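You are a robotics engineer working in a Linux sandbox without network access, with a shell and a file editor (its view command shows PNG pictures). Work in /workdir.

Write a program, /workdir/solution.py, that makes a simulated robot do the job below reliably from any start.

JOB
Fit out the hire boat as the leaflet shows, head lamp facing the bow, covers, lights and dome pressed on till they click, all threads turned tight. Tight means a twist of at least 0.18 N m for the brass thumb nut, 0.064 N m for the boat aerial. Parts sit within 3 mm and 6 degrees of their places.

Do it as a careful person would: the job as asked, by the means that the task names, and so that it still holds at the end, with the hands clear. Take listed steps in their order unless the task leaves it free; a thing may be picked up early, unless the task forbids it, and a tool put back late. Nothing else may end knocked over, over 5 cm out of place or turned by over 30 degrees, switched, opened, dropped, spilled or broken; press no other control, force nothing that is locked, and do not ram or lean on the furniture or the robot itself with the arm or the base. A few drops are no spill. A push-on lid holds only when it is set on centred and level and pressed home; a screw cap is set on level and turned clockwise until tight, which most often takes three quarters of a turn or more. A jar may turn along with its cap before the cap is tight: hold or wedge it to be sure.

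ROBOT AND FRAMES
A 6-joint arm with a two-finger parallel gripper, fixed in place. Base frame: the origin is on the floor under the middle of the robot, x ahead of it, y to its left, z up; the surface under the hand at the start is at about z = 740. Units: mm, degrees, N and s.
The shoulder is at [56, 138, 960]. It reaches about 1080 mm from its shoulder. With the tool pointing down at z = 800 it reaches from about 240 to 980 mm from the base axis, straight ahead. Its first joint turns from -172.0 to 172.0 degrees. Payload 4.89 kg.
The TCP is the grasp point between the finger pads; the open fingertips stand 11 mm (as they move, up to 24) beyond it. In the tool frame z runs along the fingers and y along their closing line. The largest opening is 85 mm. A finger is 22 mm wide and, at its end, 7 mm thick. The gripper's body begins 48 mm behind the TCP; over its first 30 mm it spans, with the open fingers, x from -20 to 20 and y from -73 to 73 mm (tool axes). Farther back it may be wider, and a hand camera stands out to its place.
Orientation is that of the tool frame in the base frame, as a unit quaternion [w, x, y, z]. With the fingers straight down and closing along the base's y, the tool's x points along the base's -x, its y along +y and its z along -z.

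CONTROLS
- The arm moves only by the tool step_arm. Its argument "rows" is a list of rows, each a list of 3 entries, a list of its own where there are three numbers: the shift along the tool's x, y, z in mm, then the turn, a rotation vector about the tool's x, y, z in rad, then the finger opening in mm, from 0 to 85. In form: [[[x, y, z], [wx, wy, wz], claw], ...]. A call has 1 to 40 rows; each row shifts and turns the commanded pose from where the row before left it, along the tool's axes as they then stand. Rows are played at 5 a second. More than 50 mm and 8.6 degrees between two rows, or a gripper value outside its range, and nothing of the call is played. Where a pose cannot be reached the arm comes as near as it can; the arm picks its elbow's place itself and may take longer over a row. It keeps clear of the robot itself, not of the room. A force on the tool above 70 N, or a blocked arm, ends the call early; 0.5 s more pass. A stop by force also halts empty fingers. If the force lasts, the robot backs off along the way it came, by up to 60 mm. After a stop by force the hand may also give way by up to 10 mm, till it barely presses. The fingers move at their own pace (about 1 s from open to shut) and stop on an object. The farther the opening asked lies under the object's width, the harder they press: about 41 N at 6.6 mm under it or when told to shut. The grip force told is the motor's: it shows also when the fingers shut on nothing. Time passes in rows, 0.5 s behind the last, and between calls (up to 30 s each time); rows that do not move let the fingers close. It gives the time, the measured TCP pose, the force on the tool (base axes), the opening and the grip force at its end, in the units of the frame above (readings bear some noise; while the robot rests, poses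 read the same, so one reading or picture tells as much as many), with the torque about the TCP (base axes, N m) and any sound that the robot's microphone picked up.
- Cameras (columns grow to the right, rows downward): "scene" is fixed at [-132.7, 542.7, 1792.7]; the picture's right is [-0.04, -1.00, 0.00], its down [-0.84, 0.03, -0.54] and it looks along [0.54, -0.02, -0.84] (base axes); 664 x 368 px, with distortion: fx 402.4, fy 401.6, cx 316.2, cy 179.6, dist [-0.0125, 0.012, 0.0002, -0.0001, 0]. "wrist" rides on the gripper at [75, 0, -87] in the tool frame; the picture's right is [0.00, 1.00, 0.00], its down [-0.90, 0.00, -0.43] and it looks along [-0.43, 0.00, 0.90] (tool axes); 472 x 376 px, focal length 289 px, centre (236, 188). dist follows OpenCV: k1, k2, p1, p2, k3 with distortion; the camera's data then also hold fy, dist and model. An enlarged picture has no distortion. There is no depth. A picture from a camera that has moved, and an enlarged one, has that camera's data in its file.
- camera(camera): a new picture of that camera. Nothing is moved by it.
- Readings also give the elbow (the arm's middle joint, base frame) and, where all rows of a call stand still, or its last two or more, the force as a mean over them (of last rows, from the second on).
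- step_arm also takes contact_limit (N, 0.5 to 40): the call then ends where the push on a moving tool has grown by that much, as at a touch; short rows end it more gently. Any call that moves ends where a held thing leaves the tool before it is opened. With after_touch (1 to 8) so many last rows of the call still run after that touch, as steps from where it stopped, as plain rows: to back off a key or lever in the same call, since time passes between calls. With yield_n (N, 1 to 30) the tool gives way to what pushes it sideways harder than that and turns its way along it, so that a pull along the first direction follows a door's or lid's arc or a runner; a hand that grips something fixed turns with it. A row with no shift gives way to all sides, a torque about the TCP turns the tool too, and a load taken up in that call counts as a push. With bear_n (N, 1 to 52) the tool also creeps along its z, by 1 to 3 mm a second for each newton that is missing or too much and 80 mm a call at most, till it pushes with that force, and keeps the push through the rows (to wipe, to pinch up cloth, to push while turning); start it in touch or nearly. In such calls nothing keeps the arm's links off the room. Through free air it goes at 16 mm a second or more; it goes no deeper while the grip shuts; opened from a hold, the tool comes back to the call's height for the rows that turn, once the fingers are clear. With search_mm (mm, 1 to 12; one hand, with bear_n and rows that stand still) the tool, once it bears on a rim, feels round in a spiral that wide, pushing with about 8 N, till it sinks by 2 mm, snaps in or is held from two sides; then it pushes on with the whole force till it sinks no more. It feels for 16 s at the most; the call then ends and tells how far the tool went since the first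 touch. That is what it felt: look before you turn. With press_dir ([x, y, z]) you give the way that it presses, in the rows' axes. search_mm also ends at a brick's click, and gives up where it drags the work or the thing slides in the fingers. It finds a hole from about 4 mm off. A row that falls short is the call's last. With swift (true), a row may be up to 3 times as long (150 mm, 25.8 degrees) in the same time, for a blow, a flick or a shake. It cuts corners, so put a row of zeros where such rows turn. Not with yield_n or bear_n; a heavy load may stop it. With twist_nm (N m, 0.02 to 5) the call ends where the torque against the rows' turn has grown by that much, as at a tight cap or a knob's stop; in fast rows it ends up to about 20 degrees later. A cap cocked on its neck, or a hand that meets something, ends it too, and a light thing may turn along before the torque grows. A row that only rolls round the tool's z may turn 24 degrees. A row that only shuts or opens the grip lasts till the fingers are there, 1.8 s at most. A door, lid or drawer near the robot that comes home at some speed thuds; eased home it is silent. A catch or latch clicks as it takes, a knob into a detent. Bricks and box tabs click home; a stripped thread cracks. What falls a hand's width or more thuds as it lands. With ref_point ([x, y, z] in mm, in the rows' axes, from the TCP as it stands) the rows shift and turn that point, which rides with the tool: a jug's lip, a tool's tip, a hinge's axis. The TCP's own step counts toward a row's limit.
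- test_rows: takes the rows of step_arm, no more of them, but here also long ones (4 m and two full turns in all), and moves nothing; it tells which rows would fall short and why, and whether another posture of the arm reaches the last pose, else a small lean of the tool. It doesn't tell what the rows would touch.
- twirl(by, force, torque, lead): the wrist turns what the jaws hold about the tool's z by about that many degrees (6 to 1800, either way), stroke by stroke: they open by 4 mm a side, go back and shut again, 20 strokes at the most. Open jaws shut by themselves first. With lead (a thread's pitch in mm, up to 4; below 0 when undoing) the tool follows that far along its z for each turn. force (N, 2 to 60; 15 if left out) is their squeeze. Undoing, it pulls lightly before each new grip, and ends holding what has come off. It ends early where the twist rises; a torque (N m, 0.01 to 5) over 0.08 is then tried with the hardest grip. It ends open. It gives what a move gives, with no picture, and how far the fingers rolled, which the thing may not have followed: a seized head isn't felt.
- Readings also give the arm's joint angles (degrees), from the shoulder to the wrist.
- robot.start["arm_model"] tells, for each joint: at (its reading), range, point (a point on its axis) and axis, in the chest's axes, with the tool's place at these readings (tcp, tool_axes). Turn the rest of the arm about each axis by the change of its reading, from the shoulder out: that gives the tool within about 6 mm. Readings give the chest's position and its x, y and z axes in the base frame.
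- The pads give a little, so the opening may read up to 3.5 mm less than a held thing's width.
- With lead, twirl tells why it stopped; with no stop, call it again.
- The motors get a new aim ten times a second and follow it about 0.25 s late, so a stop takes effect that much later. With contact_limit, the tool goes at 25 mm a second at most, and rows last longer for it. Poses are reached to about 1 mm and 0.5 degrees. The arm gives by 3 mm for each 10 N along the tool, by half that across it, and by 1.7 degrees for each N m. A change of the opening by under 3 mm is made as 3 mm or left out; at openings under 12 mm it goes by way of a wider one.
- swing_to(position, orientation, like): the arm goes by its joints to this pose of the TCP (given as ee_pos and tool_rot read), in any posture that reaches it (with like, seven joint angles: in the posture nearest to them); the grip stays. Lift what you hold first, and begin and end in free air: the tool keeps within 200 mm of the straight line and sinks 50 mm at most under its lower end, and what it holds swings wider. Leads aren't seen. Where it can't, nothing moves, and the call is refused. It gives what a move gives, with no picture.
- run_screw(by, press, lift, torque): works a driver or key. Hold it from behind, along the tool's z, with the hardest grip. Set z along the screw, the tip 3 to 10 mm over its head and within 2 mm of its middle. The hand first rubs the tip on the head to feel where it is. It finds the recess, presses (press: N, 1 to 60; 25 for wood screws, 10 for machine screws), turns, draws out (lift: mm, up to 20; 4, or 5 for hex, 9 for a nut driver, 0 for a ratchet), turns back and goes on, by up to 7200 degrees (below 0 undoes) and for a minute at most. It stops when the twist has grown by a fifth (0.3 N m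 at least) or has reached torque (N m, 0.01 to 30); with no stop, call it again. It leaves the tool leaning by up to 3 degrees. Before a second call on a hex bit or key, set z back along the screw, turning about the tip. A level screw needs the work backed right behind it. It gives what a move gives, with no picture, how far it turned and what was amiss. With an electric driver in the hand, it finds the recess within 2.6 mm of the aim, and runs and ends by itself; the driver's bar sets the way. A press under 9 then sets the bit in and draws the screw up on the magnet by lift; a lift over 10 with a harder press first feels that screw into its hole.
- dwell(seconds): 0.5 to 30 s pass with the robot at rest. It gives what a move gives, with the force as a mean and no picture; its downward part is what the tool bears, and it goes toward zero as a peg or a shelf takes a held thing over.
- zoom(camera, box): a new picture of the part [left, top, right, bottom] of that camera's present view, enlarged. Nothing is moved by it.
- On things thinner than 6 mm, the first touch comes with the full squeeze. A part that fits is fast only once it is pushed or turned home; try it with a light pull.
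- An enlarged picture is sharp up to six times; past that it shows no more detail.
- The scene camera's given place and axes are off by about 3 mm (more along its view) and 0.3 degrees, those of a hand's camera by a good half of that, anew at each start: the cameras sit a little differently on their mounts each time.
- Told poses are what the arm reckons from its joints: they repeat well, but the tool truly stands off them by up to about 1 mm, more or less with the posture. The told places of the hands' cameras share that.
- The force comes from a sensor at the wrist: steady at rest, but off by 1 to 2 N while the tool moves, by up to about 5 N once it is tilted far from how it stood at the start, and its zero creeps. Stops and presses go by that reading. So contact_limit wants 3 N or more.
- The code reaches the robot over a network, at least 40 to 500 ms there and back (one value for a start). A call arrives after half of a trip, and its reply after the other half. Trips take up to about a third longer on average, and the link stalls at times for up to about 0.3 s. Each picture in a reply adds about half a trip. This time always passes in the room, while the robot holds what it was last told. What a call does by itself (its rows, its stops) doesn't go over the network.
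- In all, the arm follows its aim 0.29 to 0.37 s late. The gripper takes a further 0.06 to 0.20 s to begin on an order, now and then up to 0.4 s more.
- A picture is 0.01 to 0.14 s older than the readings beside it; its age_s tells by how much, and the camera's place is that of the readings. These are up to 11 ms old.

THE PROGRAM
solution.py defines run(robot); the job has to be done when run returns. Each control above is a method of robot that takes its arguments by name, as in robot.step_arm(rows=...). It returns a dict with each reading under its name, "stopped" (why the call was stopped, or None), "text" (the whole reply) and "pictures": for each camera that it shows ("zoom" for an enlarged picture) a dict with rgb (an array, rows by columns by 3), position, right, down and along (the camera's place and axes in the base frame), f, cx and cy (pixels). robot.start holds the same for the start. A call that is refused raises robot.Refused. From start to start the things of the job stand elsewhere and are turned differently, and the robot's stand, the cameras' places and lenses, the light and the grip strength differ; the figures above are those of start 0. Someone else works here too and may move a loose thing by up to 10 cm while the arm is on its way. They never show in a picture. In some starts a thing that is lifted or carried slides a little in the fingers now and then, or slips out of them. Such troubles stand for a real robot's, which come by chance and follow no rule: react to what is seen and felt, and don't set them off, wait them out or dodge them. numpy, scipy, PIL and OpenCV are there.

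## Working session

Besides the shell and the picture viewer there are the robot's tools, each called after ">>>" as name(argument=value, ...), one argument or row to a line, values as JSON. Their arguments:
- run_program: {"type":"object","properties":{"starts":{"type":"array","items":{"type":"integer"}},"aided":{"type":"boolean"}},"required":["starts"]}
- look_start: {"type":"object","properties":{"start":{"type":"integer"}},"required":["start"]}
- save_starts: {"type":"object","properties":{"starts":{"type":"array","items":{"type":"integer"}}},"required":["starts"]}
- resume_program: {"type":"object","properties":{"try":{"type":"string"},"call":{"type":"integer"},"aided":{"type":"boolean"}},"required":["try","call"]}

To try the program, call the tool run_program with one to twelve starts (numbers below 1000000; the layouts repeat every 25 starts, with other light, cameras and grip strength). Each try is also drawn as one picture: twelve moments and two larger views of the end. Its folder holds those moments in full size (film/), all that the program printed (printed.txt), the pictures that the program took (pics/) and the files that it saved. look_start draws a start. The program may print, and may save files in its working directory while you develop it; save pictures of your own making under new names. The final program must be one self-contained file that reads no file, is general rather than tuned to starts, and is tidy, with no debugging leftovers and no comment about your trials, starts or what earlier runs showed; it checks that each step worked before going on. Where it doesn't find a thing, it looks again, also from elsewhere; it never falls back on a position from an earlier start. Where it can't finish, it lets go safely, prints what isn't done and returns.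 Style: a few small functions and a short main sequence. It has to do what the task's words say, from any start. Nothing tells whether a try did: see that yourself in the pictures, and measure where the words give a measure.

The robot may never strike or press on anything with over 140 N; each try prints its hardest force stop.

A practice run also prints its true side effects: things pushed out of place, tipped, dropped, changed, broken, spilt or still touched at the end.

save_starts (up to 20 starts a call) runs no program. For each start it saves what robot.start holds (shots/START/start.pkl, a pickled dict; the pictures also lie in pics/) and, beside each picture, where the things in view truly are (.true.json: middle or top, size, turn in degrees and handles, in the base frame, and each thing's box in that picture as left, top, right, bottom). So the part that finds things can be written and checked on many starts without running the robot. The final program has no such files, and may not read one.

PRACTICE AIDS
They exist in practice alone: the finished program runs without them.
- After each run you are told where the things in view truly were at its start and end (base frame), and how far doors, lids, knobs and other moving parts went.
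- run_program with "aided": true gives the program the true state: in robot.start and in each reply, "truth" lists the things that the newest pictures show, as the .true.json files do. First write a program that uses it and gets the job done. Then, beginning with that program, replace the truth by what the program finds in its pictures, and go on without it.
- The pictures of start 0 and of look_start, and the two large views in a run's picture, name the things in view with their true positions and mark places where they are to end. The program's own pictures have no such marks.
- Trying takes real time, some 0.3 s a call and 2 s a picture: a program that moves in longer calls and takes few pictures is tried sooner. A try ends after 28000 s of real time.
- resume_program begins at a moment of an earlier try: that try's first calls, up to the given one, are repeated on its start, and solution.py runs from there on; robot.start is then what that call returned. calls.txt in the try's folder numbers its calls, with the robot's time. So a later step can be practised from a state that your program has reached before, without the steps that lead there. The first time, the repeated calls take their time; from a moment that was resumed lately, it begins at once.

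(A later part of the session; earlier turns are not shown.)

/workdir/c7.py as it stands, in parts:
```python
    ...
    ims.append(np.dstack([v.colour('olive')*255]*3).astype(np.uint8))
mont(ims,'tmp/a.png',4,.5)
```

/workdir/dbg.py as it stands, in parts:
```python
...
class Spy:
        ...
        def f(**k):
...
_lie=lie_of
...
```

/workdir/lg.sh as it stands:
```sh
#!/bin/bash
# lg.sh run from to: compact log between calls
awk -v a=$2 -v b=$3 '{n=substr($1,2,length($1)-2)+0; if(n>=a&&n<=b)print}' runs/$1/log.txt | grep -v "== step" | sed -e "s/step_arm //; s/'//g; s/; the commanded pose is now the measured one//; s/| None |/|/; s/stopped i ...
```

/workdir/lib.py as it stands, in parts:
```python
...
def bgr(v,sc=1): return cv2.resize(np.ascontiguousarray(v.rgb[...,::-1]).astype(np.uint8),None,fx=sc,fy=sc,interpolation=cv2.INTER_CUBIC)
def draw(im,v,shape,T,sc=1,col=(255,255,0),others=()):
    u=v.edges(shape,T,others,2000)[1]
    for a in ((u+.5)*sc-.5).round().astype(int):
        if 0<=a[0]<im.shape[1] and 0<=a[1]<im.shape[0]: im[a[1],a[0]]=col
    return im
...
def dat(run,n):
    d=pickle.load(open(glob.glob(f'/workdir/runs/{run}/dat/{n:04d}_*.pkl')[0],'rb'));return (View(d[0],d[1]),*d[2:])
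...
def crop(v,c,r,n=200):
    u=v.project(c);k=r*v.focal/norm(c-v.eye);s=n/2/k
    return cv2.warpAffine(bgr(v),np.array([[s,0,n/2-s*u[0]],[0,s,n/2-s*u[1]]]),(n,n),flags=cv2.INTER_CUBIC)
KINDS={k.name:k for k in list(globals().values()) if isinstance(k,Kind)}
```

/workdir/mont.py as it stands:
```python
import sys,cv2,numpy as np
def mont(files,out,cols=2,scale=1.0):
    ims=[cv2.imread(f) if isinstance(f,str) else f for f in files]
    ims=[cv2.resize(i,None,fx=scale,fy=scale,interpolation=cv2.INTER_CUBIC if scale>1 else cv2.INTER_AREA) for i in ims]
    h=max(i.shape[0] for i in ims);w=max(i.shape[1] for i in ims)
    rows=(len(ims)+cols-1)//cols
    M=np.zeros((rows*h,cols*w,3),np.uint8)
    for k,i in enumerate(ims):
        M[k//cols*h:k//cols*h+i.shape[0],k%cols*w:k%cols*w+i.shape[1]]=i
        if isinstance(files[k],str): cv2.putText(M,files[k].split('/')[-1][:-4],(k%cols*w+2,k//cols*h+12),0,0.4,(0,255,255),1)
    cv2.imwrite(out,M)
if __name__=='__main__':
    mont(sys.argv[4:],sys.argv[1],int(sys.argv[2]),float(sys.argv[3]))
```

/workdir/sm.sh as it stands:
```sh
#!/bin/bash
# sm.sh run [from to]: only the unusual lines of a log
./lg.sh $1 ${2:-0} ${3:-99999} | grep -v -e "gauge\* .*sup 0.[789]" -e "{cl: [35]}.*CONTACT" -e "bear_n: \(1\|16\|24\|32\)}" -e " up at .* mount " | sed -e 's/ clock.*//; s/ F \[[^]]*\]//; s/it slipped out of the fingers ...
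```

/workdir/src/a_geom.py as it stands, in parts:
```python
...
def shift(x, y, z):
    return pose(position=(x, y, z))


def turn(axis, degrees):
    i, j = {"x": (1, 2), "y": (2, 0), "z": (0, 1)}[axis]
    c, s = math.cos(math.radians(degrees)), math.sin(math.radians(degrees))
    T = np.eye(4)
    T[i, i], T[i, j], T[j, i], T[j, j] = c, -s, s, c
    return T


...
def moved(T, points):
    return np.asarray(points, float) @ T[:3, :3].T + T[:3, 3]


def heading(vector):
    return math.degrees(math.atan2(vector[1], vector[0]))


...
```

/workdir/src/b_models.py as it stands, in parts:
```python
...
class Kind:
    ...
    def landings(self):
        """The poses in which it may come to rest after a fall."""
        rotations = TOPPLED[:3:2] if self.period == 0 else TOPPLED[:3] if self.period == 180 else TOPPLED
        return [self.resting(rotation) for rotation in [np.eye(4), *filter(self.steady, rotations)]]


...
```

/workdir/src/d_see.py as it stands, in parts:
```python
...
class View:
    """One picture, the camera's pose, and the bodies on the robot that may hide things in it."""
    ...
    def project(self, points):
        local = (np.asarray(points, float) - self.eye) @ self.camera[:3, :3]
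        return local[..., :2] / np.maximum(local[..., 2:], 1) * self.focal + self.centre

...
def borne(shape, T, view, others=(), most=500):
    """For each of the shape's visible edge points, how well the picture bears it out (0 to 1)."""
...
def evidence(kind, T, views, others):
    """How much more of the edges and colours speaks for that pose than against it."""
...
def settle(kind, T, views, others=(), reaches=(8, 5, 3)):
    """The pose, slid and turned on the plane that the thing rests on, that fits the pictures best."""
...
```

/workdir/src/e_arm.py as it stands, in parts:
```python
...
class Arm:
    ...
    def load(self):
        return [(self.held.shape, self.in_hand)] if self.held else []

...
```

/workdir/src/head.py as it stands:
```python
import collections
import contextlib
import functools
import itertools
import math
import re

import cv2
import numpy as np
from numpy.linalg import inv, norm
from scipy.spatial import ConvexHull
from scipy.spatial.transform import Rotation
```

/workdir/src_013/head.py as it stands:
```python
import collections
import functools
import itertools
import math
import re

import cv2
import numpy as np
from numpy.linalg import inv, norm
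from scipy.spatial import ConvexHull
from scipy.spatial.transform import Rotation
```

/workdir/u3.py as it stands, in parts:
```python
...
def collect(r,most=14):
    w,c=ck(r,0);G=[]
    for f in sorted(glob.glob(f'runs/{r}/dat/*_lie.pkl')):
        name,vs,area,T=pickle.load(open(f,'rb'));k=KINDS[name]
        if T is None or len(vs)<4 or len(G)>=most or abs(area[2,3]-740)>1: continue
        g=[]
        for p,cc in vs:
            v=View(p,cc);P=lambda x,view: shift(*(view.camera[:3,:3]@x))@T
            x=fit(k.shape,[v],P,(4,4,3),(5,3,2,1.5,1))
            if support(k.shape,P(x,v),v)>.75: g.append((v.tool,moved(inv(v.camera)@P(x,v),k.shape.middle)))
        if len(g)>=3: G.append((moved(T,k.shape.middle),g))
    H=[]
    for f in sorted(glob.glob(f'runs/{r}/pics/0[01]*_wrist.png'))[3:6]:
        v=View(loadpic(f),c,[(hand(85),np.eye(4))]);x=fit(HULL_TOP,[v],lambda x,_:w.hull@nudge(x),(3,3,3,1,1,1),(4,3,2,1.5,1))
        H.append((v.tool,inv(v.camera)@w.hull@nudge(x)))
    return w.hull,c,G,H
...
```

```bash
cd /workdir; sed -i 's/-e " up at .\* mount "/-e " up at .* mount " -e " hull \\[.*sup 0.[789]" -e "searched [0-9][0-9]\\? calls; missing \\[\\]" -e "} w .*| heard: thud$" -e "dragged" -e "bear_n: 6}"/' sm.sh; cat > sq.py <<'E'
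import sys,re
last=None;n=0
seen={}
for l in sys.stdin:
    l=l.rstrip().replace('examine','ex').replace(' vouched','').replace('something isnt where it was seen','MOVED').replace('FORCED DROP after','DROP').replace(' skew 0','')
    l=re.sub(r' w \[.*','',l)
    key=re.sub(r'[-\d.]+','',l);key=re.sub(r'true.*','',key).strip();key=re.sub(r' +','',key)
    seen[key]=seen.get(key,0)+1
    if seen[key]<=3 or 'DROP' in l or 'gauge' in l: print(l)
print('repeats:',{k:v for k,v in seen.items() if v>3 and 'DROP' not in k and 'gauge' not in k})
E
for s in 26 27 28; do echo "--- $s"; ./sm.sh 016_start$s | python3 sq.py; done
```

```text
--- 26
[31] survey missing []
[71] !! pick the fingers did not close on it
[87] ex power pack up off 0 n4 like 0.73 true d1 tilt0
[124] DROP 277
[125] {} w 66.0 | heard: thud
[140] ex speed controller y off 1 n4 like 0.84 true d1 tilt90
[140] speed controller y at [782. 321. 843.] right tilt 60 w 26 cost 5.0
[171] ex speed controller up off 1 n4 like 0.70 true d1 tilt0
[197] radio receiver up at [1060. 231. 740.] haul tilt 30 w 36 cost 2.0
[228] ex radio receiver up off 1 n4 like 0.71 true d1 tilt0
[291] DROP 196
[292] {} w 58.9 | heard: thud, thud
[307] ex motor cover up off 1 n4 like 0.62 true d2 tilt0
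[320] ex drive motor x off 1 n4 like 0.53 true d2 tilt90
[320] drive motor x at [ 7. 643. 754.] right tilt 60 w 28 cost 6.0
[323] !! confirm MOVED
[339] ex drive motor x off 1 n4 like 0.50 true d2 tilt90
[339] drive motor x at [ 7. 643. 754.] right tilt 60 w 28 cost 6.0
[370] ex drive motor up off 1 n4 like 0.52 true d2 tilt0
[396] {bear_n: 10, search_mm: 3.5} dz=1.0 w 28.1 | went: [0.4, -0.4, -0.5]
[414] DROP 167
[415] {} w 75.7 | heard: thud
[430] ex motor cover up off 0 n4 like 0.56 true d1 tilt0
[452] {bear_n: 10, search_mm: 3.5} dz=2.0 w 45.5 | went: [0.3, -0.6, 0.1]
[491] cowl up at [371. 370. 740.] drag
[515] ex cowl up off 1 n4 like 0.49 true d2 tilt0
[526] DROP 269
[528] {} w 84.4 | heard: thud
[545] ex cowl NOT THERE [404.2 189.2 767. ] n4 like 0.13 true d791 tilt178
[566] ex handle up off 1 n4 like 0.73 true d1 tilt0
[596] ex red light x off 4 n4 like 0.53 true d2 tilt90
[624] ex cowl NOT THERE [1198.6 -21.8 767. ] n3 like 0.04 true d1283 tilt178
[624] searched 97 calls; missing [cowl]
[624] !! plan it cant be found
[624] GAVE UP not found
[635] DROP 143
[651] ex aerial up off 1 n4 like 0.65
[699] gauge [ 0.2 0.1 0.6 -1.1 -0. -0. ] sup 0.79 w 2.8
[707] {bear_n: 10, search_mm: 3.5} dz=-4.1 w 2.8 | row 5: SANK | went: [-0.6, 0.6, -25.2]
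[709] {cl: 5} dz=-4.1 w 2.8 |
[736] {bear_n: 10, search_mm: 3.5} dz=-3.3 w 2.8 | row 5: SANK | went: [-0.9, -0.2, -25.3]
[738] {cl: 5} dz=-3.3 w 2.8 |
[747] !! confirm MOVED
[763] ex head lamp up off 1 n4 like 0.75
[774] gauge [-0.9 -0. -0.3 -0. 0. 0. ] sup 0.85 w 42.1
[774] lamp kept 0.09
[797] green light x at [835. 279. 752.] right tilt 60 w 23 cost 9.0
[801] confirm [ 0. 2.1 -2.1 8.7 -0. 0.1] like 0.33
[807] !! pick the fingers did not close on it
[822] ex green light x off 3 n4 like 0.62
[822] green light x at [857. 274. 752.] haul tilt 90 w 23 cost 6.0
[853] ex green light x off 1 n4 like 0.66
[853] green light x at [739. 108. 752.] right tilt 60 w 23 cost 9.0
[884] ex green light up off 2 n4 like 0.68
[906] {bear_n: 10, search_mm: 3.5} dz=5.9 w 22.8 | row 5: SANK | went: [-0.8, 0.2, -5.2]
[915] red light x at [761. 474. 752.] haul tilt 90 w 23 cost 6.0
[926] DROP 205
[927] !! park SLIP
[939] ex red light x off 0 n3 like 0.67 true d2 tilt90
[939] red light x at [843. 412. 752.] haul tilt 90 w 23 cost 6.0
[971] ex red light x off 1 n4 like 0.69 true d2 tilt90
[971] red light x at [703. 151. 752.] right tilt 60 w 23 cost 9.0
[985] gauge [-1.7 0.3 0.6 0. 0. 0. ] sup 0.89 w 22.8
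[1002] ex red light up off 2 n4 like 0.69 true d2 tilt0
[1031] end
repeats: {'[]{}w|heard:thud': 5}
--- 27
[31] survey missing []
[42] DROP 153
[43] {} w 66.3 | heard: thud
[58] ex power pack y off 1 n4 like 0.67 true d0 tilt90
[67] {} w 0.0 | row 5: the held thing left the tool |
[67] !! pick SLIP
[79] ex power pack up off 0 n3 like 0.63 true d1 tilt0
[110] power pack y at [801. 364. 758.] haul tilt 90 w 46 cost 12.0
[121] DROP 328
[122] {} w 76.3 | heard: thud
[122] !! park SLIP
[137] ex power pack y off 1 n4 like 0.73 true d1 tilt90
[137] power pack y at [757. 263. 758.] haul tilt 90 w 46 cost 12.0
[168] ex power pack y off 1 n4 like 0.65 true d0 tilt90
[168] power pack y at [717. 205. 758.] right tilt 60 w 70 cost 9.0
[199] ex power pack up off 1 n4 like 0.67 true d0 tilt0
[229] !! confirm MOVED
[245] ex green light x off 5 n4 like 0.57
[259] gauge [ 0.2 -0. 4. 0. 0. 0. ] sup 0.86 w 36.0
[282] DROP 159
[283] {} w 56.7 | heard: thud
[316] ex radio receiver top off 0 n3 like 0.64
[316] radio receiver top at [892. 305. 780.] right tilt 150 w 36 cost 16.0
[347] ex radio receiver y off 0 n4 like 0.67 true d0 tilt90
[347] radio receiver y at [742. 169. 753.] right tilt 60 w 36 cost 11.0
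[378] ex radio receiver up off 1 n4 like 0.60 true d0 tilt0
[445] hull [0.3 0.2 0.1 0. 0. 0. ] sup 0.64
[449] hull [-0.3 -0.3 -0.1 -0. -0. -0. ] sup 0.63
[467] DROP 109
[480] ex motor cover top off 1 n3 like 0.58 true d0 tilt180
[509] motor cover top at [127. 831. 780.] right tilt 150 w 46 cost 2
[541] ex motor cover x off 3 n4 like 0.53 true d1 tilt90
[541] motor cover x at [108. 719. 763.] right tilt 60 w 46 cost 10.0
[572] ex motor cover up off 1 n4 like 0.49 true d0 tilt0
[615] DROP 234
[631] ex cowl top off 1 n4 like 0.45 true d1 tilt178
[631] cowl top at [314. 406. 777.] drag
[655] ex cowl top off 3 n4 like 0.46 true d2 tilt178
[655] cowl top at [322. 415. 777.] drag
[679] ex cowl top off 1 n4 like 0.46 true d2 tilt178
[679] cowl top at [322. 415. 777.] drag
[1072] GAVE UP too many tries
[1086] gauge [-0.5 -0. 1.3 0. 0. 0. ] sup 0.74 w 7.8
[1117] DROP 279
[1127] ex hopper top off 0 n2 like 0.79 true d1 tilt180
[1149] {bear_n: 10, search_mm: 3.5} dz=-1.2 w 2.8 | row 5: SANK | went: [0.2, 0.3, -24.5]
[1151] {cl: 5} dz=-1.3 w 2.8 |
[1156] hopper top at [619. 801. 795.] drag
[1174] ex hopper top off 1 n2 like 0.79
[1174] hopper top at [599. 805. 795.] drag
[1192] ex hopper top off 1 n2 like 0.67
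[1192] hopper top at [579. 809. 795.] drag
[1507] GAVE UP too many tries
[1516] lamp kept 0.06
[1518] DROP 133
[1531] ex head lamp x off 1 n3 like 0.76
[1531] head lamp x at [1034. 123. 756.] right tilt 60 w 42 cost 6.0
[1542] gauge [-1. -0. 1.6 0. 0. -0. ] sup 0.92 w 41.9
[1542] lamp kept 0.05
[1546] gauge [ 0.6 -0. 1.4 0. 3.9 -0. ] sup 0.90 w 41.9
[1564] ex head lamp x off 1 n4 like 0.71
[1564] head lamp x at [733. 20. 756.] right tilt 60 w 42 cost 6.0
[1576] lamp kept 0.05
[1598] ex head lamp x off 1 n4 like 0.76
[1598] head lamp x at [733. 19. 756.] right tilt 60 w 42 cost 6.0
[1610] gauge [-0.1 0.1 1.2 -0. 0. -0. ] sup 0.96 w 41.9
[1614] gauge [ 0.3 -0.1 2.2 -0. 3.2 0. ] sup 0.91 w 41.9
[1712] gauge [-0.8 0.1 1.2 0. 0. -0. ] sup 0.96 w 41.9
[1746] gauge [-0.4 0.1 1.2 0. 0. -0. ] sup 0.96 w 41.9
[1780] gauge [ 0.1 0. 1. 0. 0. -0. ] sup 0.96 w 41.9
[1847] gauge [-1.5 -0. 1.3 0. 0. -0. ] sup 0.96 w 41.9
[1914] gauge [-0.8 0. 1.4 0. 0. -0. ] sup 0.95 w 41.9
[1982] gauge [-0.3 0. 1.3 0. 0. -0. ] sup 0.96 w 41.9
[2050] gauge [ 1.2 0. 2. -0. 5.7 -0. ] sup 0.96 w 41.9
[2054] gauge [-1.5 -0. 2.5 0. -0. -0. ] sup 0.92 w 41.9
[2117] gauge [-1. 0. 0.6 0. 0. -0. ] sup 0.97 w 41.9
[2151] gauge [-0.8 0.1 1.1 0. 0. -0. ] sup 0.96 w 41.9
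[2173] GAVE UP too many tries
[2173] green light x at [825. -19. 752.] right tilt 60 w 23 cost 9.0
[2204] ex green light up off 0 n4 like 0.57
[2233] red light x at [745. 64. 752.] haul tilt 90 w 23 cost 6.0
[2264] ex red light x off 1 n4 like 0.49 true d1 tilt90
[2264] red light x at [704. 56. 752.] right tilt 60 w 23 cost 9.0
[2296] ex red light up off 1 n4 like 0.61 true d1 tilt0
[2325] end
repeats: {'[]{}w|heard:thud': 5, '[]excowltopoffnlike': 19, '[]cowltopat[]drag': 19, '[]exhoppertopoffnlike': 20, '[]hoppertopat[]drag': 20, '[]lampkept': 20, '[]exheadlampxoffnlike': 20, '[]headlampxat[]righttiltwcost': 19}
--- 28
[31] survey missing []
[35] !! confirm MOVED
[51] ex green light x off 0 n4 like 0.58
[77] power pack up at [1120. 145. 740.] haul tilt 45 w 70 cost 19.0
[108] ex power pack up off 1 n4 like 0.61 true d0 tilt0
[175] DROP 217
[176] {} w 55.6 | heard: thud, thud
[185] ex radio receiver y off 0 n2 like 0.86 true d1 tilt90
[185] radio receiver y at [1131. 158. 753.] drag
[185] !! drag there is no way to take it
[185] radio receiver y at [1131. 158. 753.] drag
[185] !! drag there is no way to take it
[185] radio receiver y at [1131. 158. 753.] drag
[185] !! drag there is no way to take it
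[185] GAVE UP there is no way to take it
[196] DROP 111
[197] {} w 57.6 | heard: thud
[212] ex drive motor x off 0 n4 like 0.44 true d1 tilt90
[238] drive motor x at [259. 557. 754.] haul tilt 90 w 28 cost 12.5 skew -15
[249] DROP 157
[250] {} w 57.6 | heard: thud
[250] !! park SLIP
[265] ex drive motor x off 0 n4 like 0.40 true d0 tilt90
[265] drive motor x at [225. 501. 754.] right tilt 60 w 28 cost 13.0
[296] ex drive motor up off 1 n4 like 0.43 true d0 tilt0
[373] DROP 263
[374] {} w 76.4 | heard: thud
[392] ex motor cover top off 0 n3 like 0.57
[392] motor cover top at [326. 832. 780.] right tilt 150 w 46 cost 2
[423] ex motor cover x off 3 n4 like 0.60 true d1 tilt90
[423] motor cover x at [266. 634. 763.] right tilt 60 w 46 cost 0.0
[427] !! confirm MOVED
[442] ex motor cover x off 0 n4 like 0.60 true d1 tilt90
[442] motor cover x at [266. 634. 763.] right tilt 60 w 46 cost 0.0
[473] ex motor cover up off 0 n4 like 0.57 true d1 tilt0
[495] {bear_n: 10, search_mm: 3.5} dz=2.0 w 44.8 | went: [-0.4, -0.3, 0.1]
[544] {} w 0.0 | row 6: the held thing left the tool | heard: thud
[559] ex handle up off 1 n4 like 0.72 true d1 tilt0
[577] gauge [ 0.3 0.3 -1.2 -0. 0. 0. ] sup 0.91 w 24.0
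[581] {bear_n: 10, search_mm: 3.5} dz=1.7 w 24.0 | went: [-0.9, 1.8, -2.0]
[662] gauge [-0.6 -0. 2. 0. -0. -0. ] sup 0.73 w 8.0
[666] gauge [ 0.3 -0. -1.1 0. 0. -0. ] sup 0.78 w 8.0
[688] gauge [-0.5 -0.3 -1.7 0.9 -0. -0. ] sup 0.81 w 2.8
[692] gauge [-0.5 -0.3 -3.2 1.8 -2.6 0. ] sup 0.88 w 2.8
[696] gauge [ 0.2 -0.2 -0.9 0.7 0. 0. ] sup 0.93 w 2.8
[700] {bear_n: 10, search_mm: 3.5} dz=2.9 w 2.8 | row 5: SANK | went: [-0.6, 0.7, -21.8]
[707] hopper up at [575. 845. 740.] haul tilt 15 w 2.9 cost 26.5 skew 15
[718] gauge* [ 0.3 -0.5 1.2 -2.9 -0. 0. ] sup 0.62 w 2.8
[718] DROP 313
[719] !! park SLIP
[734] ex hopper up off 1 n4 like 0.69 true d1 tilt0
[749] gauge [ 0.5 -0.3 1.4 -2.3 0.9 -0. ] sup 0.85 w 2.8
[761] {bear_n: 10, search_mm: 3.5} dz=-2.5 w 2.8 | row 5: SANK | went: [1.4, 1.0, -24.1]
[763] {cl: 5} dz=-2.2 w 2.8 |
[779] lamp kept 0.95
[780] DROP 198
[793] ex head lamp x off 1 n3 like 0.61
[793] head lamp x at [864. 367. 756.] haul tilt 90 w 42 cost 2.0
[804] gauge [-0.2 0.2 1.3 0. 0. -0. ] sup 0.93 w 42.0
[804] lamp kept 0.09
[825] ex head lamp x off 1 n4 like 0.71
[825] head lamp x at [674. 173. 756.] right tilt 60 w 42 cost 6.0
[836] gauge [ 0.1 0.1 1. 0. 0. -0. ] sup 0.93 w 42.0
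[836] lamp kept 0.02
[857] ex head lamp x off 1 n4 like 0.78
[857] head lamp x at [680. 182. 756.] right tilt 60 w 42 cost 6.0
[868] gauge [-0.6 0.2 1.2 0. 0. -0. ] sup 0.93 w 42.0
[889] head lamp x at [681. 181. 756.] right tilt 60 w 42 cost 6.0
[964] gauge [ 0.1 0.2 1.2 0. 0. -0. ] sup 0.93 w 42.0
[1060] gauge [-0. 0.2 1. 0. 0. 0. ] sup 0.92 w 42.0
[1124] gauge [-0.9 0.2 0.5 -0. 0. 0. ] sup 0.92 w 42.0
[1156] gauge [-1. 0.2 1.1 0. 0. -0. ] sup 0.93 w 42.0
[1188] gauge [-0. 0.2 1. 0. 0. -0. ] sup 0.91 w 42.0
[1220] gauge [-0. 0.2 0.8 -0. 0. 0. ] sup 0.92 w 42.0
[1284] gauge [-0.3 0.2 1. 0. 0. -0. ] sup 0.92 w 42.0
[1380] gauge [-0.7 0.2 1.6 0. 0. -0. ] sup 0.91 w 42.0
[1401] GAVE UP too many tries
[1401] green light x at [769. 24. 752.] right tilt 60 w 23 cost 9.0
[1432] ex green light up off 3 n4 like 0.63
[1443] DROP 217
[1444] {} w 52.4 | heard: thud, thud
[1459] ex green light x off 3 n4 like 0.62
[1459] green light x at [734. 224. 752.] right tilt 60 w 23 cost 9.0
[1490] ex green light up off 2 n4 like 0.66
[1527] red light x at [505. 339. 752.] haul tilt 90 w 23 cost 36.0 skew 60
[1538] DROP 130
[1539] !! park SLIP
[1557] ex red light x off 0 n4 like 0.52 true d1 tilt90
[1557] red light x at [314. 376. 752.] right tilt 60 w 23 cost 9.0
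[1588] ex red light up off 1 n4 like 0.65 true d1 tilt0
[1641] gauge [ 0.8 0. 1. 0. -0. 0. ] sup 0.97 w 35.6
[1659] {bear_n: 30} dz=18.6 w 0.0 |
[1660] {bear_n: 42} dz=17.5 w 0.0 | heard: snap
[1667] end
repeats: {'[]radioreceiveryat[]drag': 6, '[]!!dragthereisnowaytotakeit': 6, '[]{}w|heard:thud': 6, '[]lampkept': 20, '[]exheadlampxoffnlike': 20, '[]headlampxat[]righttiltwcost': 18}
```

```bash
cd /workdir; for s in 29 30 31; do echo "--- $s"; ./sm.sh 016_start$s | grep -v -e "ex.* up off . n4 like 0.[5-9]" -e "sup 0.9" -e "heard: thud" -e "park SLIP" | python3 sq.py | cut -c1-100; done
```

```text
--- 29
[31] survey missing []
[120] DROP 328
[212] DROP 254
[267] ex drive motor NOT THERE [581.2 467.2 848.9] n4 like 0.04 true d37 tilt0
[286] ex drive motor x off 1 n4 like 0.61 true d0 tilt90
[286] drive motor x at [261. 599. 754.] right tilt 60 w 28 cost 8.0
[317] ex drive motor up off 0 n4 like 0.42 true d1 tilt0
[402] {bear_n: 10, search_mm: 3.5} dz=2.2 w 46.1 | went: [0.4, -0.8, 0.0]
[422] DROP 301
[451] ex cowl NOT THERE [1083.5 -294.3 756. ] n2 like 0.08 true d1541 tilt90
[485] {} w 84.1 | out of reach, approached as far as the arm can: row 35 (row 35: the arm would meet
[489] ex cowl NOT THERE [ 859.7 -342.1 756. ] n2 like 0.05 true d1344 tilt90
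[489] searched 66 calls; missing [cowl]
[489] !! plan it cant be found
[489] GAVE UP not found
[549] {bear_n: 10, search_mm: 3.5} dz=-2.8 w 2.9 | row 5: SANK | went: [0.3, -0.3, -25.1]
[551] {cl: 5} dz=-2.6 w 2.9 |
[567] DROP 232
[583] ex hopper y off 1 n4 like 0.40 true d1 tilt87
[583] hopper y at [259. 387. 762.] right tilt 30 w 2.9 cost 6.0
[587] !! confirm MOVED
[602] ex hopper y off 1 n4 like 0.42 true d1 tilt87
[602] hopper y at [259. 387. 762.] right tilt 30 w 2.9 cost 6.0
[613] gauge* [ 0. 1.2 0.4 -3.8 0. 0. ] sup 0.64 w 2.9
[647] gauge [ 0.3 -0.1 1.3 -1.1 0.8 -0. ] sup 0.82 w 2.9
[655] {bear_n: 10, search_mm: 3.5} dz=-4.2 w 2.9 | row 5: SANK | went: [-0.3, 0.2, -25.7]
[657] {cl: 5} dz=-4.2 w 2.9 |
[666] !! confirm MOVED
[679] ex head lamp up off 1 n3 like 0.80
[690] lamp kept 0.11
[691] DROP 139
[705] ex head lamp up off 0 n3 like 0.80
[716] lamp kept 0.08
[734] green light x at [955. 82. 752.] haul tilt 105 w 23 cost 9.0
[745] DROP 114
[758] ex green light x off 4 n3 like 0.68
[758] green light x at [1021. 157. 752.] haul tilt 120 w 23 cost 9.0
[762] !! confirm MOVED
[774] ex green light x off 3 n3 like 0.66
[774] green light x at [1021. 157. 752.] haul tilt 120 w 23 cost 9.0
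[806] ex green light x off 3 n4 like 0.71
[806] green light x at [786. -62. 752.] right tilt 60 w 23 cost 9.0
[854] hull [ 0.4 0. 0.1 -0. -0. -0. ] sup 0.57
[858] hull [ 0.2 0.2 -0.3 0. 0. -0.1] sup 0.50
[868] red light x at [798. 34. 752.] haul tilt 90 w 23 cost 28.5 skew 45
[900] ex red light NOT THERE [769. 5.6 751.4] n4 like -1.00 true d143 tilt126
[915] ex red light NOT THERE [647. 50.7 754.5] n4 like -1.00 true d143 tilt126
[928] ex red light NOT THERE [692.5 -2.1 754.5] n4 like -1.00 true d143 tilt126
[980] ex red light x off 5 n4 like 0.69 true d1 tilt90
[980] red light x at [805. 18. 752.] right tilt 60 w 23 cost 13.0
[1041] end
repeats: {'[]exredlightNOTTHERE[]nlike': 5}
--- 30
[31] survey missing []
[35] !! confirm MOVED
[48] ex red light x off 1 n3 like 0.48 true d1 tilt90
[82] !! confirm MOVED
[95] ex green light x off 1 n3 like 0.52
[137] DROP 231
[189] searched 51 calls; missing [speed controller]
[189] !! plan it cant be found
[189] GAVE UP not found
[189] radio receiver up at [838. 129. 740.] haul tilt 0 w 36 cost 2.0
[242] {bear_n: 10, search_mm: 3.5} dz=0.7 w 25.9 | went: [0.4, -0.3, 0.0]
[275] {bear_n: 10, search_mm: 3.5} dz=0.6 w 27.6 | row 5: SANK | went: [0.0, -0.1, -20.7]
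[319] DROP 163
[335] ex motor cover top off 0 n4 like 0.54 true d0 tilt180
[345] !! pick the fingers did not close on it
[375] ex motor cover NOT THERE [458.7 151.5 762.8] n4 like 0.01 true d361 tilt0
[399] ex motor cover NOT THERE [464. 533.8 762.8] n4 like 0.51 true d34 tilt0
[402] searched 57 calls; missing [motor cover]
[402] motor cover top at [366. 650. 780.] right tilt 150 w 46 cost 2
[433] ex motor cover x off 6 n4 like 0.56 true d1 tilt89
[448] ex motor cover NOT THERE [360.7 221. 762.8] n4 like 0.01 true d317 tilt0
[524] ex red light x off 4 n3 like 0.46 true d1 tilt90
[527] searched 94 calls; missing [motor cover]
[527] motor cover x at [387. 616. 763.] right tilt 60 w 46 cost 0.0
[528] !! pick stopped on the way
[636] searched 108 calls; missing [motor cover]
[636] motor cover x at [387. 616. 763.] right tilt 60 w 46 cost 0.0
[642] {cl: 5} w 66.7 | the forearm leant on something, up to 13 N
[643] {} w 66.7 | the forearm leant on something, up to 19 N
[644] {} w 45.6 | the forearm leant on something, up to 24 N
[645] {} w 45.6 | the forearm leant on something, up to 10 N
[668] ex motor cover up off 2 n4 like 0.43 true d1 tilt0
[749] {bear_n: 10, search_mm: 3.5} dz=1.6 w 46.1 | went: [0.2, -0.7, 0.1]
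[880] !! plan it cant be found
[880] GAVE UP not found
[880] cowl up at [475. 303. 740.] drag
[986] thumb nut up at [930. 291. 740.] haul tilt 15 w 29.3 cost 3
[997] DROP 253
[1011] ex dome up off 1 n3 like 0.60
[1021] ex head lamp x off 1 n3 like 0.72
[1030] ex thumb nut top off 1 n3 like 0.74
[1030] thumb nut top at [986. 115. 757.] right tilt 150 w 29.3 cost 15
[1062] ex thumb nut x off 2 n4 like 0.49 true d2 tilt90
[1062] thumb nut x at [752. -12. 754.] right tilt 60 w 29.3 cost 6.0
[1116] {bear_n: 10, search_mm: 3.5} dz=6.6 w 29.3 | went: [-1.0, -0.1, -0.8]
[1137] gauge [-0.4 -0.1 1.2 -0. 0. -0. ] sup 0.67 w 7.9
[1141] gauge [ 0.4 0. -1.4 -0. 0. -0. ] sup 0.70 w 7.9
[1168] DROP 290
[1198] gauge [ 0.1 0.1 1.2 -0.8 1.2 -0. ] sup 0.81 w 2.9
[1206] {bear_n: 10, search_mm: 3.5} dz=-1.5 w 2.9 | row 5: SANK | went: [-0.9, -0.3, -25.0]
[1208] {cl: 5} dz=-1.5 w 2.9 |
[1216] !! confirm MOVED
[1242] DROP 151
[1259] ex hopper y off 0 n4 like 0.57 true d0 tilt87
[1259] hopper y at [181. 597. 762.] right tilt 30 w 2.9 cost 6.0
[1270] gauge* [-1.5 1.1 0.2 -3.4 0. 0. ] sup 0.64 w 2.9
[1273] gauge [ 0.8 -0.3 -0.9 0.3 0. 0. ] sup 0.63 w 2.9
[1290] ex hopper up off 2 n4 like 0.46 true d1 tilt0
[1305] gauge [ 0.4 0. 1.1 -1.1 1. -0. ] sup 0.84 w 2.9
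[1313] {bear_n: 10, search_mm: 3.5} dz=-1.5 w 2.9 | row 5: SANK | went: [0.3, 1.4, -24.2]
[1315] {cl: 5} dz=-1.6 w 2.9 |
[1320] head lamp x at [899. 73. 756.] right tilt 60 w 42 cost 16.0
[1331] lamp kept 0.02
[1332] DROP 261
[1349] ex head lamp x off 1 n4 like 0.56
[1349] head lamp x at [852. 122. 755.] haul tilt 90 w 30 cost 9.0
[1358] lamp kept 0.16
[1381] ex head lamp x off 0 n4 like 0.58
[1381] head lamp x at [726. 6. 755.] right tilt 60 w 42 cost 6.0
[1392] lamp kept 0.63
[1414] head lamp x at [745. 3. 756.] right tilt 60 w 42 cost 3.0
[1987] GAVE UP too many tries
[1987] green light x at [1072. 115. 752.] haul tilt 120 w 23 cost 31.5 skew -45
[2018] ex green light NOT THERE [754.8 49.9 751.4] n4 like -1.00
[2034] ex green light x off 4 n4 like 0.54
[2034] green light x at [889. 64. 752.] right tilt 60 w 23 cost 9.0
[2080] hull [ 1.3 -0.6 0.1 -0. -0. -0.3] sup 0.65
[2098] red light x at [ 922. -169. 752.] haul tilt 90 w 23 cost 6.0
[2130] ex red light x off 2 n4 like 0.47 true d1 tilt90
[2130] red light x at [751. -68. 752.] right tilt 60 w 23 cost 9.0
[2177] hull [-0.4 -2.3 0.2 0. -0. 0.2] sup 0.51
[2201] {bear_n: 30} dz=23.4 w 0.0 | heard: snap
[2222] gauge [-1.3 -0. 1.2 -0. -0. 0. ] sup 0.66 w 35.3
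[2226] gauge [-3.9 -0.5 -1.9 0. 6.6 -0. ] sup 0.71 w 35.3
[2230] gauge [-5.3 -0. -2.2 -0. 11.4 0. ] sup 0.47 w 35.3
[2234] gauge [ 7.4 0.1 -0.8 0. 1.8 -0. ] sup 0.53 w 35.3
[2246] gauge [-1.7 -1.3 -4.8 0. 7.3 -0. ] sup 0.79 w 35.3
[2247] hull [-1.1 -1.3 -0. -0. 0. 0.7] sup 0.46
[2250] gauge [ 2.1 -0.1 -2.8 0. 0. -0. ] sup 0.44 w 35.3
[2251] !! relocate the hull isnt where it was seen
[2251] !! park it cant be set down as it is held
[2251] !! park it cant be set down as it is held
[2251] !! park it cant be set down as it is held
[2252] {cl: 7} dz=11.1 w 35.3 | row 3: CONTACT |
[2256] end
repeats: {'[]{bear_n:,search_mm:}dz=w|went:[,,]': 6, '[]{bear_n:,search_mm:}dz=w|row:SANK|went:[,,]'
--- 31
[31] survey missing []
[42] DROP 217
[58] ex power pack y off 0 n4 like 0.84 true d1 tilt90
[104] power pack y at [ 326. -691. 758.] haul tilt 90 w 46 cost 12.0
[115] DROP 168
[131] ex power pack y off 0 n4 like 0.84 true d1 tilt90
[131] power pack y at [ 324. -689. 758.] haul tilt 90 w 46 cost 12.0
[162] ex power pack y off 1 n4 like 0.84 true d1 tilt90
[162] power pack y at [ 398. -639. 758.] right tilt 60 w 70 cost 9.0
[166] !! confirm MOVED
[178] ex green light x off 1 n3 like 0.66
[178] power pack y at [ 398. -638. 758.] right tilt 60 w 70 cost 9.0
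[250] DROP 133
[311] DROP 190
[351] ex radio receiver x off 1 n3 like 0.91 true d1 tilt90
[351] radio receiver x at [ -22. -636. 758.] haul tilt 90 w 40 cost 8.0
[379] ex radio receiver x off 1 n3 like 0.91 true d1 tilt90
[379] radio receiver x at [ -42. -640. 758.] right tilt 60 w 26 cost 3.0
[408] ex radio receiver up off 1 n3 like 0.80 true d1 tilt0
[471] DROP 317
[488] ex drive motor x off 0 n4 like 0.68 true d1 tilt90
[488] drive motor x at [ 596. -301. 754.] right tilt 60 w 28 cost 9.0
[557] DROP 249
[573] ex motor cover top off 0 n4 like 0.67 true d1 tilt180
[601] motor cover top at [556. -15. 780.] right tilt 150 w 46 cost 2
[612] DROP 223
[628] ex motor cover x off 0 n4 like 0.70 true d1 tilt90
[628] motor cover x at [682. -30. 763.] right tilt 60 w 46 cost 5.0
[631] !! confirm MOVED
[646] ex motor cover x off 1 n4 like 0.73 true d1 tilt90
[660] motor cover x at [682. -30. 763.] right tilt 60 w 46 cost 0.0
[665] !! confirm MOVED
[680] motor cover x at [682. -30. 763.] right tilt 60 w 46 cost 0.0
[725] gauge [ 0.2 -0. -0.2 -0. 1.2 0. ] sup 0.88 w 45.6
[764] !! relocate the hull isnt where it was seen
[803] gauge [ 0.9 -0. 0.1 -0. 0. 0. ] sup 0.82 w 54.0
[807] gauge [-0.9 0. -0. 0. 0. 0. ] sup 0.85 w 54.0
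[830] DROP 323
[846] ex handle top off 0 n4 like 0.75 true d1 tilt180
[846] handle top at [ 142. -444. 782.] haul tilt 180 w 21.4 cost 6.0
[860] gauge [ 1. -0.2 -1.6 -0. 0. 0. ] sup 0.81 w 22.1
[877] ex handle top off 1 n4 like 0.73
[877] handle top at [ 143. -404. 782.] right tilt 135 w 21.4 cost 19.0
[891] gauge [-0.4 0. 1.4 -0. 0. 0. ] sup 0.71 w 22.1
[908] ex handle y off 13 n4 like 0.60 true d2 tilt90
[908] handle y at [ 154. -660. 751.] right tilt 60 w 21.4 cost 19.0
[939] ex handle NOT THERE [ 131.9 -608.7 761. ] n4 like 0.65 true d53 tilt180
[957] ex handle NOT THERE [ 154.3 -582. 761. ] n4 like 0.66 true d20 tilt180
[963] ex handle NOT THERE [ 13.2 -365. 751.4] n2 like 0.10 true d246 tilt180
[1155] searched 216 calls; missing [handle]
[1155] !! plan it cant be found
[1155] GAVE UP not found
[1166] DROP 223
[1182] ex aerial x off 1 n4 like 0.69
[1182] aerial x at [ 503. -109. 753.] haul tilt 90 w 18 cost 8.0
[1213] ex aerial x off 1 n4 like 0.82
[1213] aerial x at [ 508. -130. 753.] right tilt 60 w 18 cost 15.0
[1262] gauge [-0.1 -0. 0.9 -0. 0. -0. ] sup 0.72 w 7.7
[1266] gauge [ 0.1 0. -0.8 -0. 0. -0. ] sup 0.73 w 7.7
[1289] DROP 297
[1305] ex hopper top off 1 n4 like 0.47 true d1 tilt180
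[1319] gauge [ 1.1 -0.2 -2.3 2.3 -0. 0. ] sup 0.84 w 2.9
[1323] gauge [-0. -0.1 -1.1 0.8 -0.5 0. ] sup 0.88 w 2.9
[1335] {bear_n: 10, search_mm: 3.5} dz=-0.0 w 2.9 | row 5: SANK | went: [-0.1, 0.2, -24.9]
[1342] hopper top at [ 637. -549. 795.] drag
[1366] ex hopper top off 1 n4 like 0.48 true d1 tilt180
[1366] hopper top at [ 656. -545. 795.] drag
[1390] ex hopper top off 1 n4 like 0.49 true d1 tilt180
[1390] hopper top at [ 674. -543. 795.] drag
[1799] GAVE UP too many tries
[1799] head lamp up at [ -75. -693. 740.] haul tilt 15 w 31 cost 14.5 skew 15
[1827] ex head lamp up off 0 n3 like 0.81
[1838] lamp kept 0.95
[1856] green light x at [ 121. -843. 752.] haul tilt 90 w 23 cost 6.0
[1867] DROP 130
[1881] ex green light x off 1 n3 like 0.66
[1881] green light x at [ 140. -836. 752.] haul tilt 90 w 23 cost 6.0
[1912] ex green light x off 1 n4 like 0.72
[1912] green light x at [ 179. -636. 752.] right tilt 60 w 23 cost 13.0
[1973] {bear_n: 10, search_mm: 3.5} dz=6.1 w 22.3 | row 5: SANK | went: [-0.4, 0.4, -5.2]
[1982] red light x at [ 158. -756. 752.] haul tilt 90 w 23 cost 6.0
[2013] ex red light x off 2 n4 like 0.74
[2013] red light x at [ 175. -636. 752.] right tilt 60 w 23 cost 9.0
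[2104] {bear_n: 30} dz=19.7 w 0.0 |
[2105] {bear_n: 42} dz=18.6 w 0.0 | heard: snap
[2112] end
repeats: {'[]exhandleNOTTHERE[]nlike': 18, '[]exhoppertopoffnlike': 20, '[]hoppertopat[]drag': 20}
```

```bash
cd /workdir; grep -B3 -A3 "left the tool" runs/01[346]_start*/log.txt | grep "left the tool" | sed 's/step_arm//; s/F \[.*\] w/w/; s/stopped in//; s/; the comm.*|//; s/runs.//;s/log.txt//' | cut -c1-120; ./lg.sh 016_start26 690 740; head -c 600 runs/016_start25/calls.txt | tail -2
```

```text
013_start2/:[391]      {}  w 0.0 |  row 5: the held thing left the tool heard: thud
013_start3/:[40]      {}  w 0.0 |  row 6: the held thing left the tool 
013_start3/:[55]      {}  w 0.0 |  row 4: the held thing left the tool heard: thud
013_start3/:[603]      {}  w 0.0 |  row 4: the held thing left the tool hardest press of base, trunk or arm so far: 52 N
013_start4/:[156]      {}  w 0.0 |  row 6: the held thing left the tool 
013_start4/:[497]      {}  w 0.0 |  row 7: the held thing left the tool 
013_start6/:[243]      {}  w 0.0 |  row 5: the held thing left the tool heard: thud
013_start6/:[737]      {}  w 0.0 |  row 7: the held thing left the tool 
014_start2/:[43]      {}  w 3.3 |  row 9: the held thing left the tool heard: thud
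014_start3/:[375]      {}  w 0.0 |  row 7: the held thing left the tool 
014_start6/:[221]      {}  w 2.5 |  row 7: the held thing left the tool heard: thud
014_start6/:[464]      {}  w 0.0 |  row 5: the held thing left the tool 
014_start8/:[251]      {}  w 0.0 |  row 7: the held thing left the tool 
016_start25/:[110]      {}  w 0.0 |  row 6: the held thing left the tool heard: thud
016_start25/:[633]      {}  w 3.1 |  row 8: the held thing left the tool heard: thud
016_start25/:[971]      {}  w 0.0 |  row 15: the held thing left the tool heard: thud
016_start25/:[1893]      {}  w 30.8 |  row 6: the held thing left the tool heard: thud, thud
016_start27/:[67]      {}  w 0.0 |  row 5: the held thing left the tool 
016_start28/:[544]      {}  w 0.0 |  row 6: the held thing left the tool heard: thud
016_start29/:[952]      {}  w 31.3 |  row 13: the held thing left the tool heard: thud
[696] gauge* [ 1.8 0.4 2.3 -0.6 0.8 -0. ] sup 0.84 w 2.8
[699] gauge [ 0.2 0.1 0.6 -1.1 -0. -0. ] sup 0.79 w 2.8
[706] {cl: 5} dz=21.8 F [-0.1, 1.1, 0.2] w 2.8 | row 6: CONTACT | 
[707] {bear_n: 10, search_mm: 3.5} dz=-4.1 F [-0.3, 0.6, 0.0] w 2.8 | row 5: SANK | went: [-0.6, 0.6, -25.2]
[708] {bear_n: 1} dz=-4.1 F [-0.6, 1.0, 1.7] w 2.8 | 
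[709] {cl: 5} dz=-4.1 F [0.2, 0.4, -0.1] w 2.8 | 
[714] hopper up at [376. 594. 740.] mount tilt 0 w 2.9 cost 2.0 skew 0 clock 1414.2 real 1905
[725] gauge* [ 0.3 -0.5 2.6 0.7 0.9 0. ] sup 0.84 w 2.8
[735] {cl: 5} dz=22.3 F [-0.3, 0.8, 1.5] w 2.8 | row 6: CONTACT | 
[736] {bear_n: 10, search_mm: 3.5} dz=-3.3 F [-0.4, 1.5, 1.2] w 2.8 | row 5: SANK | went: [-0.9, -0.2, -25.3]
[737] {bear_n: 1} dz=-3.3 F [0.1, 1.3, -0.6] w 2.8 | 
[738] {cl: 5} dz=-3.3 F [-0.2, 1.2, 0.1] w 2.8 | 
35 88.6 s zoom
36 90.2 s s
```

```bash
cd /workdir; cat > v1.py <<'E'
from lib import *
# v1.py run:call ... : examine pictures with the pose found
rows=[]
for a in sys.argv[1:]:
    r,n=a.split(':');r=r if '_' in r else '016_start'+r
    fs=sorted(glob.glob(f'runs/{r}/dat/*_lie.pkl'),key=lambda f:abs(int(f[-12:-8])-int(n)))
    name,vs,area,T=pickle.load(open(fs[0],'rb'));k=KINDS[name];ims=[]
    for p,cc in vs:
        v=View(p,cc);im=bgr(v)
        if T is not None: draw(im,v,k.shape,T)
        c=area[:3,3]+(0,0,15);u=v.project(c);rr=(k.shape.radius+14)*v.focal/norm(c-v.eye);s=130/rr
        ims.append(cv2.warpAffine(im,np.array([[s,0,130-s*u[0]],[0,s,130-s*u[1]]]),(260,260),flags=cv2.INTER_AREA))
    cv2.putText(ims[0],a,(2,14),0,.5,(255,255,255));rows.append(np.hstack(ims+[ims[0]*0]*(4-len(ims))))
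    if T is not None: print(a,name,T[2,:3],T[:3,3])
cv2.imwrite('tmp/a.png',np.vstack(rows))
E
python3 v1.py 27:1531 27:1564 28:857 25:1539
```

```text
27:1531 head lamp [-1.  0.  0.] [1034.24  122.54  755.7 ]
27:1564 head lamp [-1.  0.  0.] [733.28  20.17 755.7 ]
28:857 head lamp [-1.  0.  0.] [680.21 181.89 755.7 ]
25:1539 green light [ 0.  0. -1.] [713.21 187.61 769.  ]
```

View /workdir/tmp/a.png

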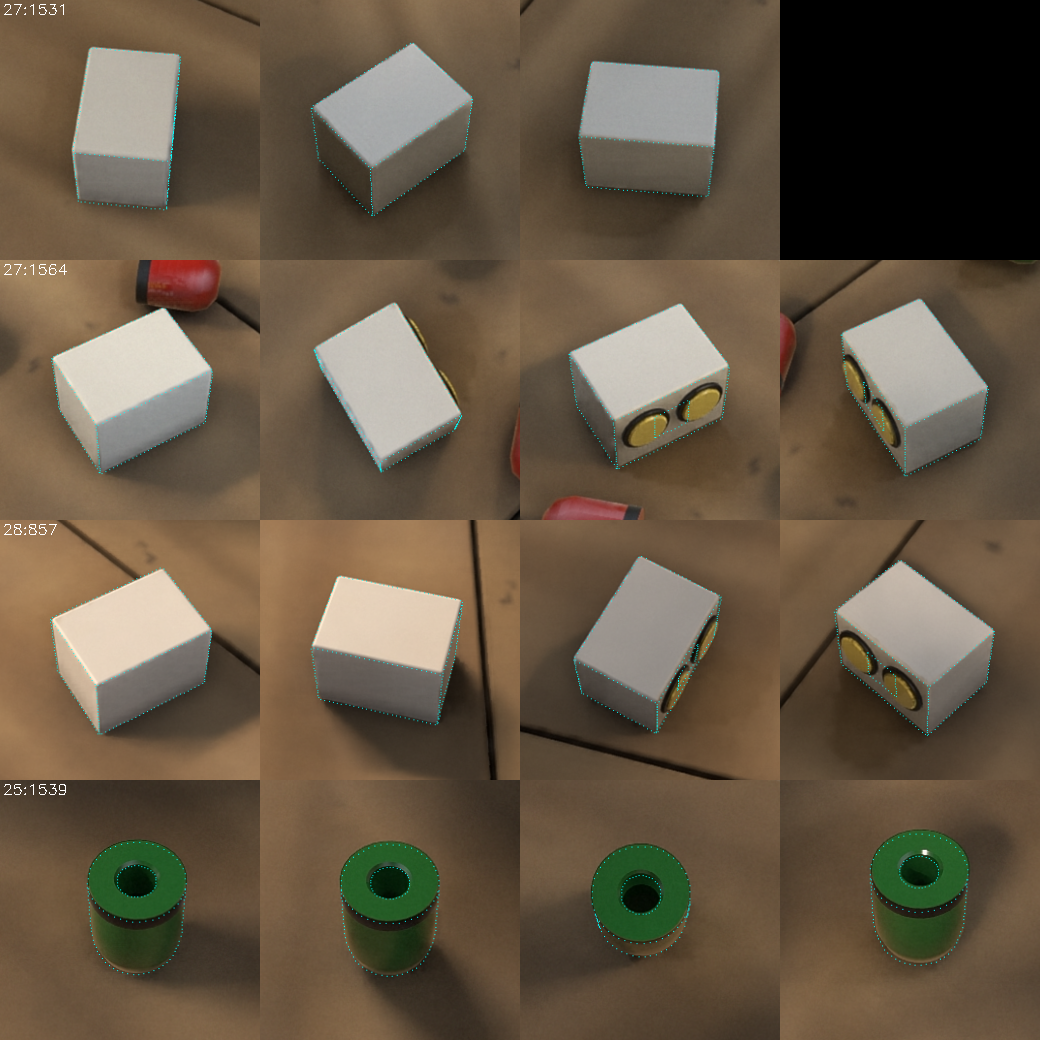

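```bash
cd /workdir; cat > u4.py <<'E'
from lib import *
name,vs,area,T=pickle.load(open('runs/016_start27/dat/1564_lie.pkl','rb'));k=KINDS[name]
views=[View(p,cc) for p,cc in vs]
m=moved(T,k.shape.middle);b=heading(T[:2,1])
out=[]
for rest in k.landings():
    for way in (0,90,180,270):
        P=settle(k,shift(m[0],m[1],740)@turn('z',b+way)@rest,views,(),(6,3.5,2))
        out.append((evidence(k,P,views,()),[round(float((borne(k.shape,P,v,(),5000)-.4).sum())) for v in views],P))
out.sort(key=lambda o:-o[0])
for e,l,P in out[:5]: print(round(e),l,P[2,:3],heading(P[:,0]))
P=[o[2] for o in out if o[2][2,2]>.9 and moved(inv(o[2]),views[2].eye)[0]>0][0]
ims=[crop(v,m,32,400) for v in views[2:]]
for v in views[2:]:
    im=draw(bgr(v,3),v,k.shape,P,3);u=v.project(m)*3;ims.append(im[int(u[1])-200:int(u[1])+200,int(u[0])-200:int(u[0])+200])
v,nm,T=dat('016_start25',1513);k=KINDS[nm];c=moved(T,k.shape.middle)
im=draw(bgr(v,2),v,k.shape,T,2);u=v.project(c)*2;a=im[int(u[1])-200:int(u[1])+200,int(u[0])-200:int(u[0])+200]
cv2.imwrite('tmp/a.png',np.vstack([np.hstack(ims[:2]+[cv2.resize(a,(400,400))]),np.hstack(ims[2:]+[crop(v,c,22,400)])]))
E
python3 u4.py
```

```text
575 [87, 85, 96, 78] [-1.  0.  0.] 119.71243080880055
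565 [99, 75, 79, 86] [-1.  0.  0.] -60.28069103351225
487 [95, 73, 47, 17] [0. 0. 1.] 119.88559951187042
421 [56, 39, 34, 48] [ 0.  0. -1.] 119.81400826924077
385 [23, 66, 48, 50] [0. 0. 1.] -60.242198250404414
```

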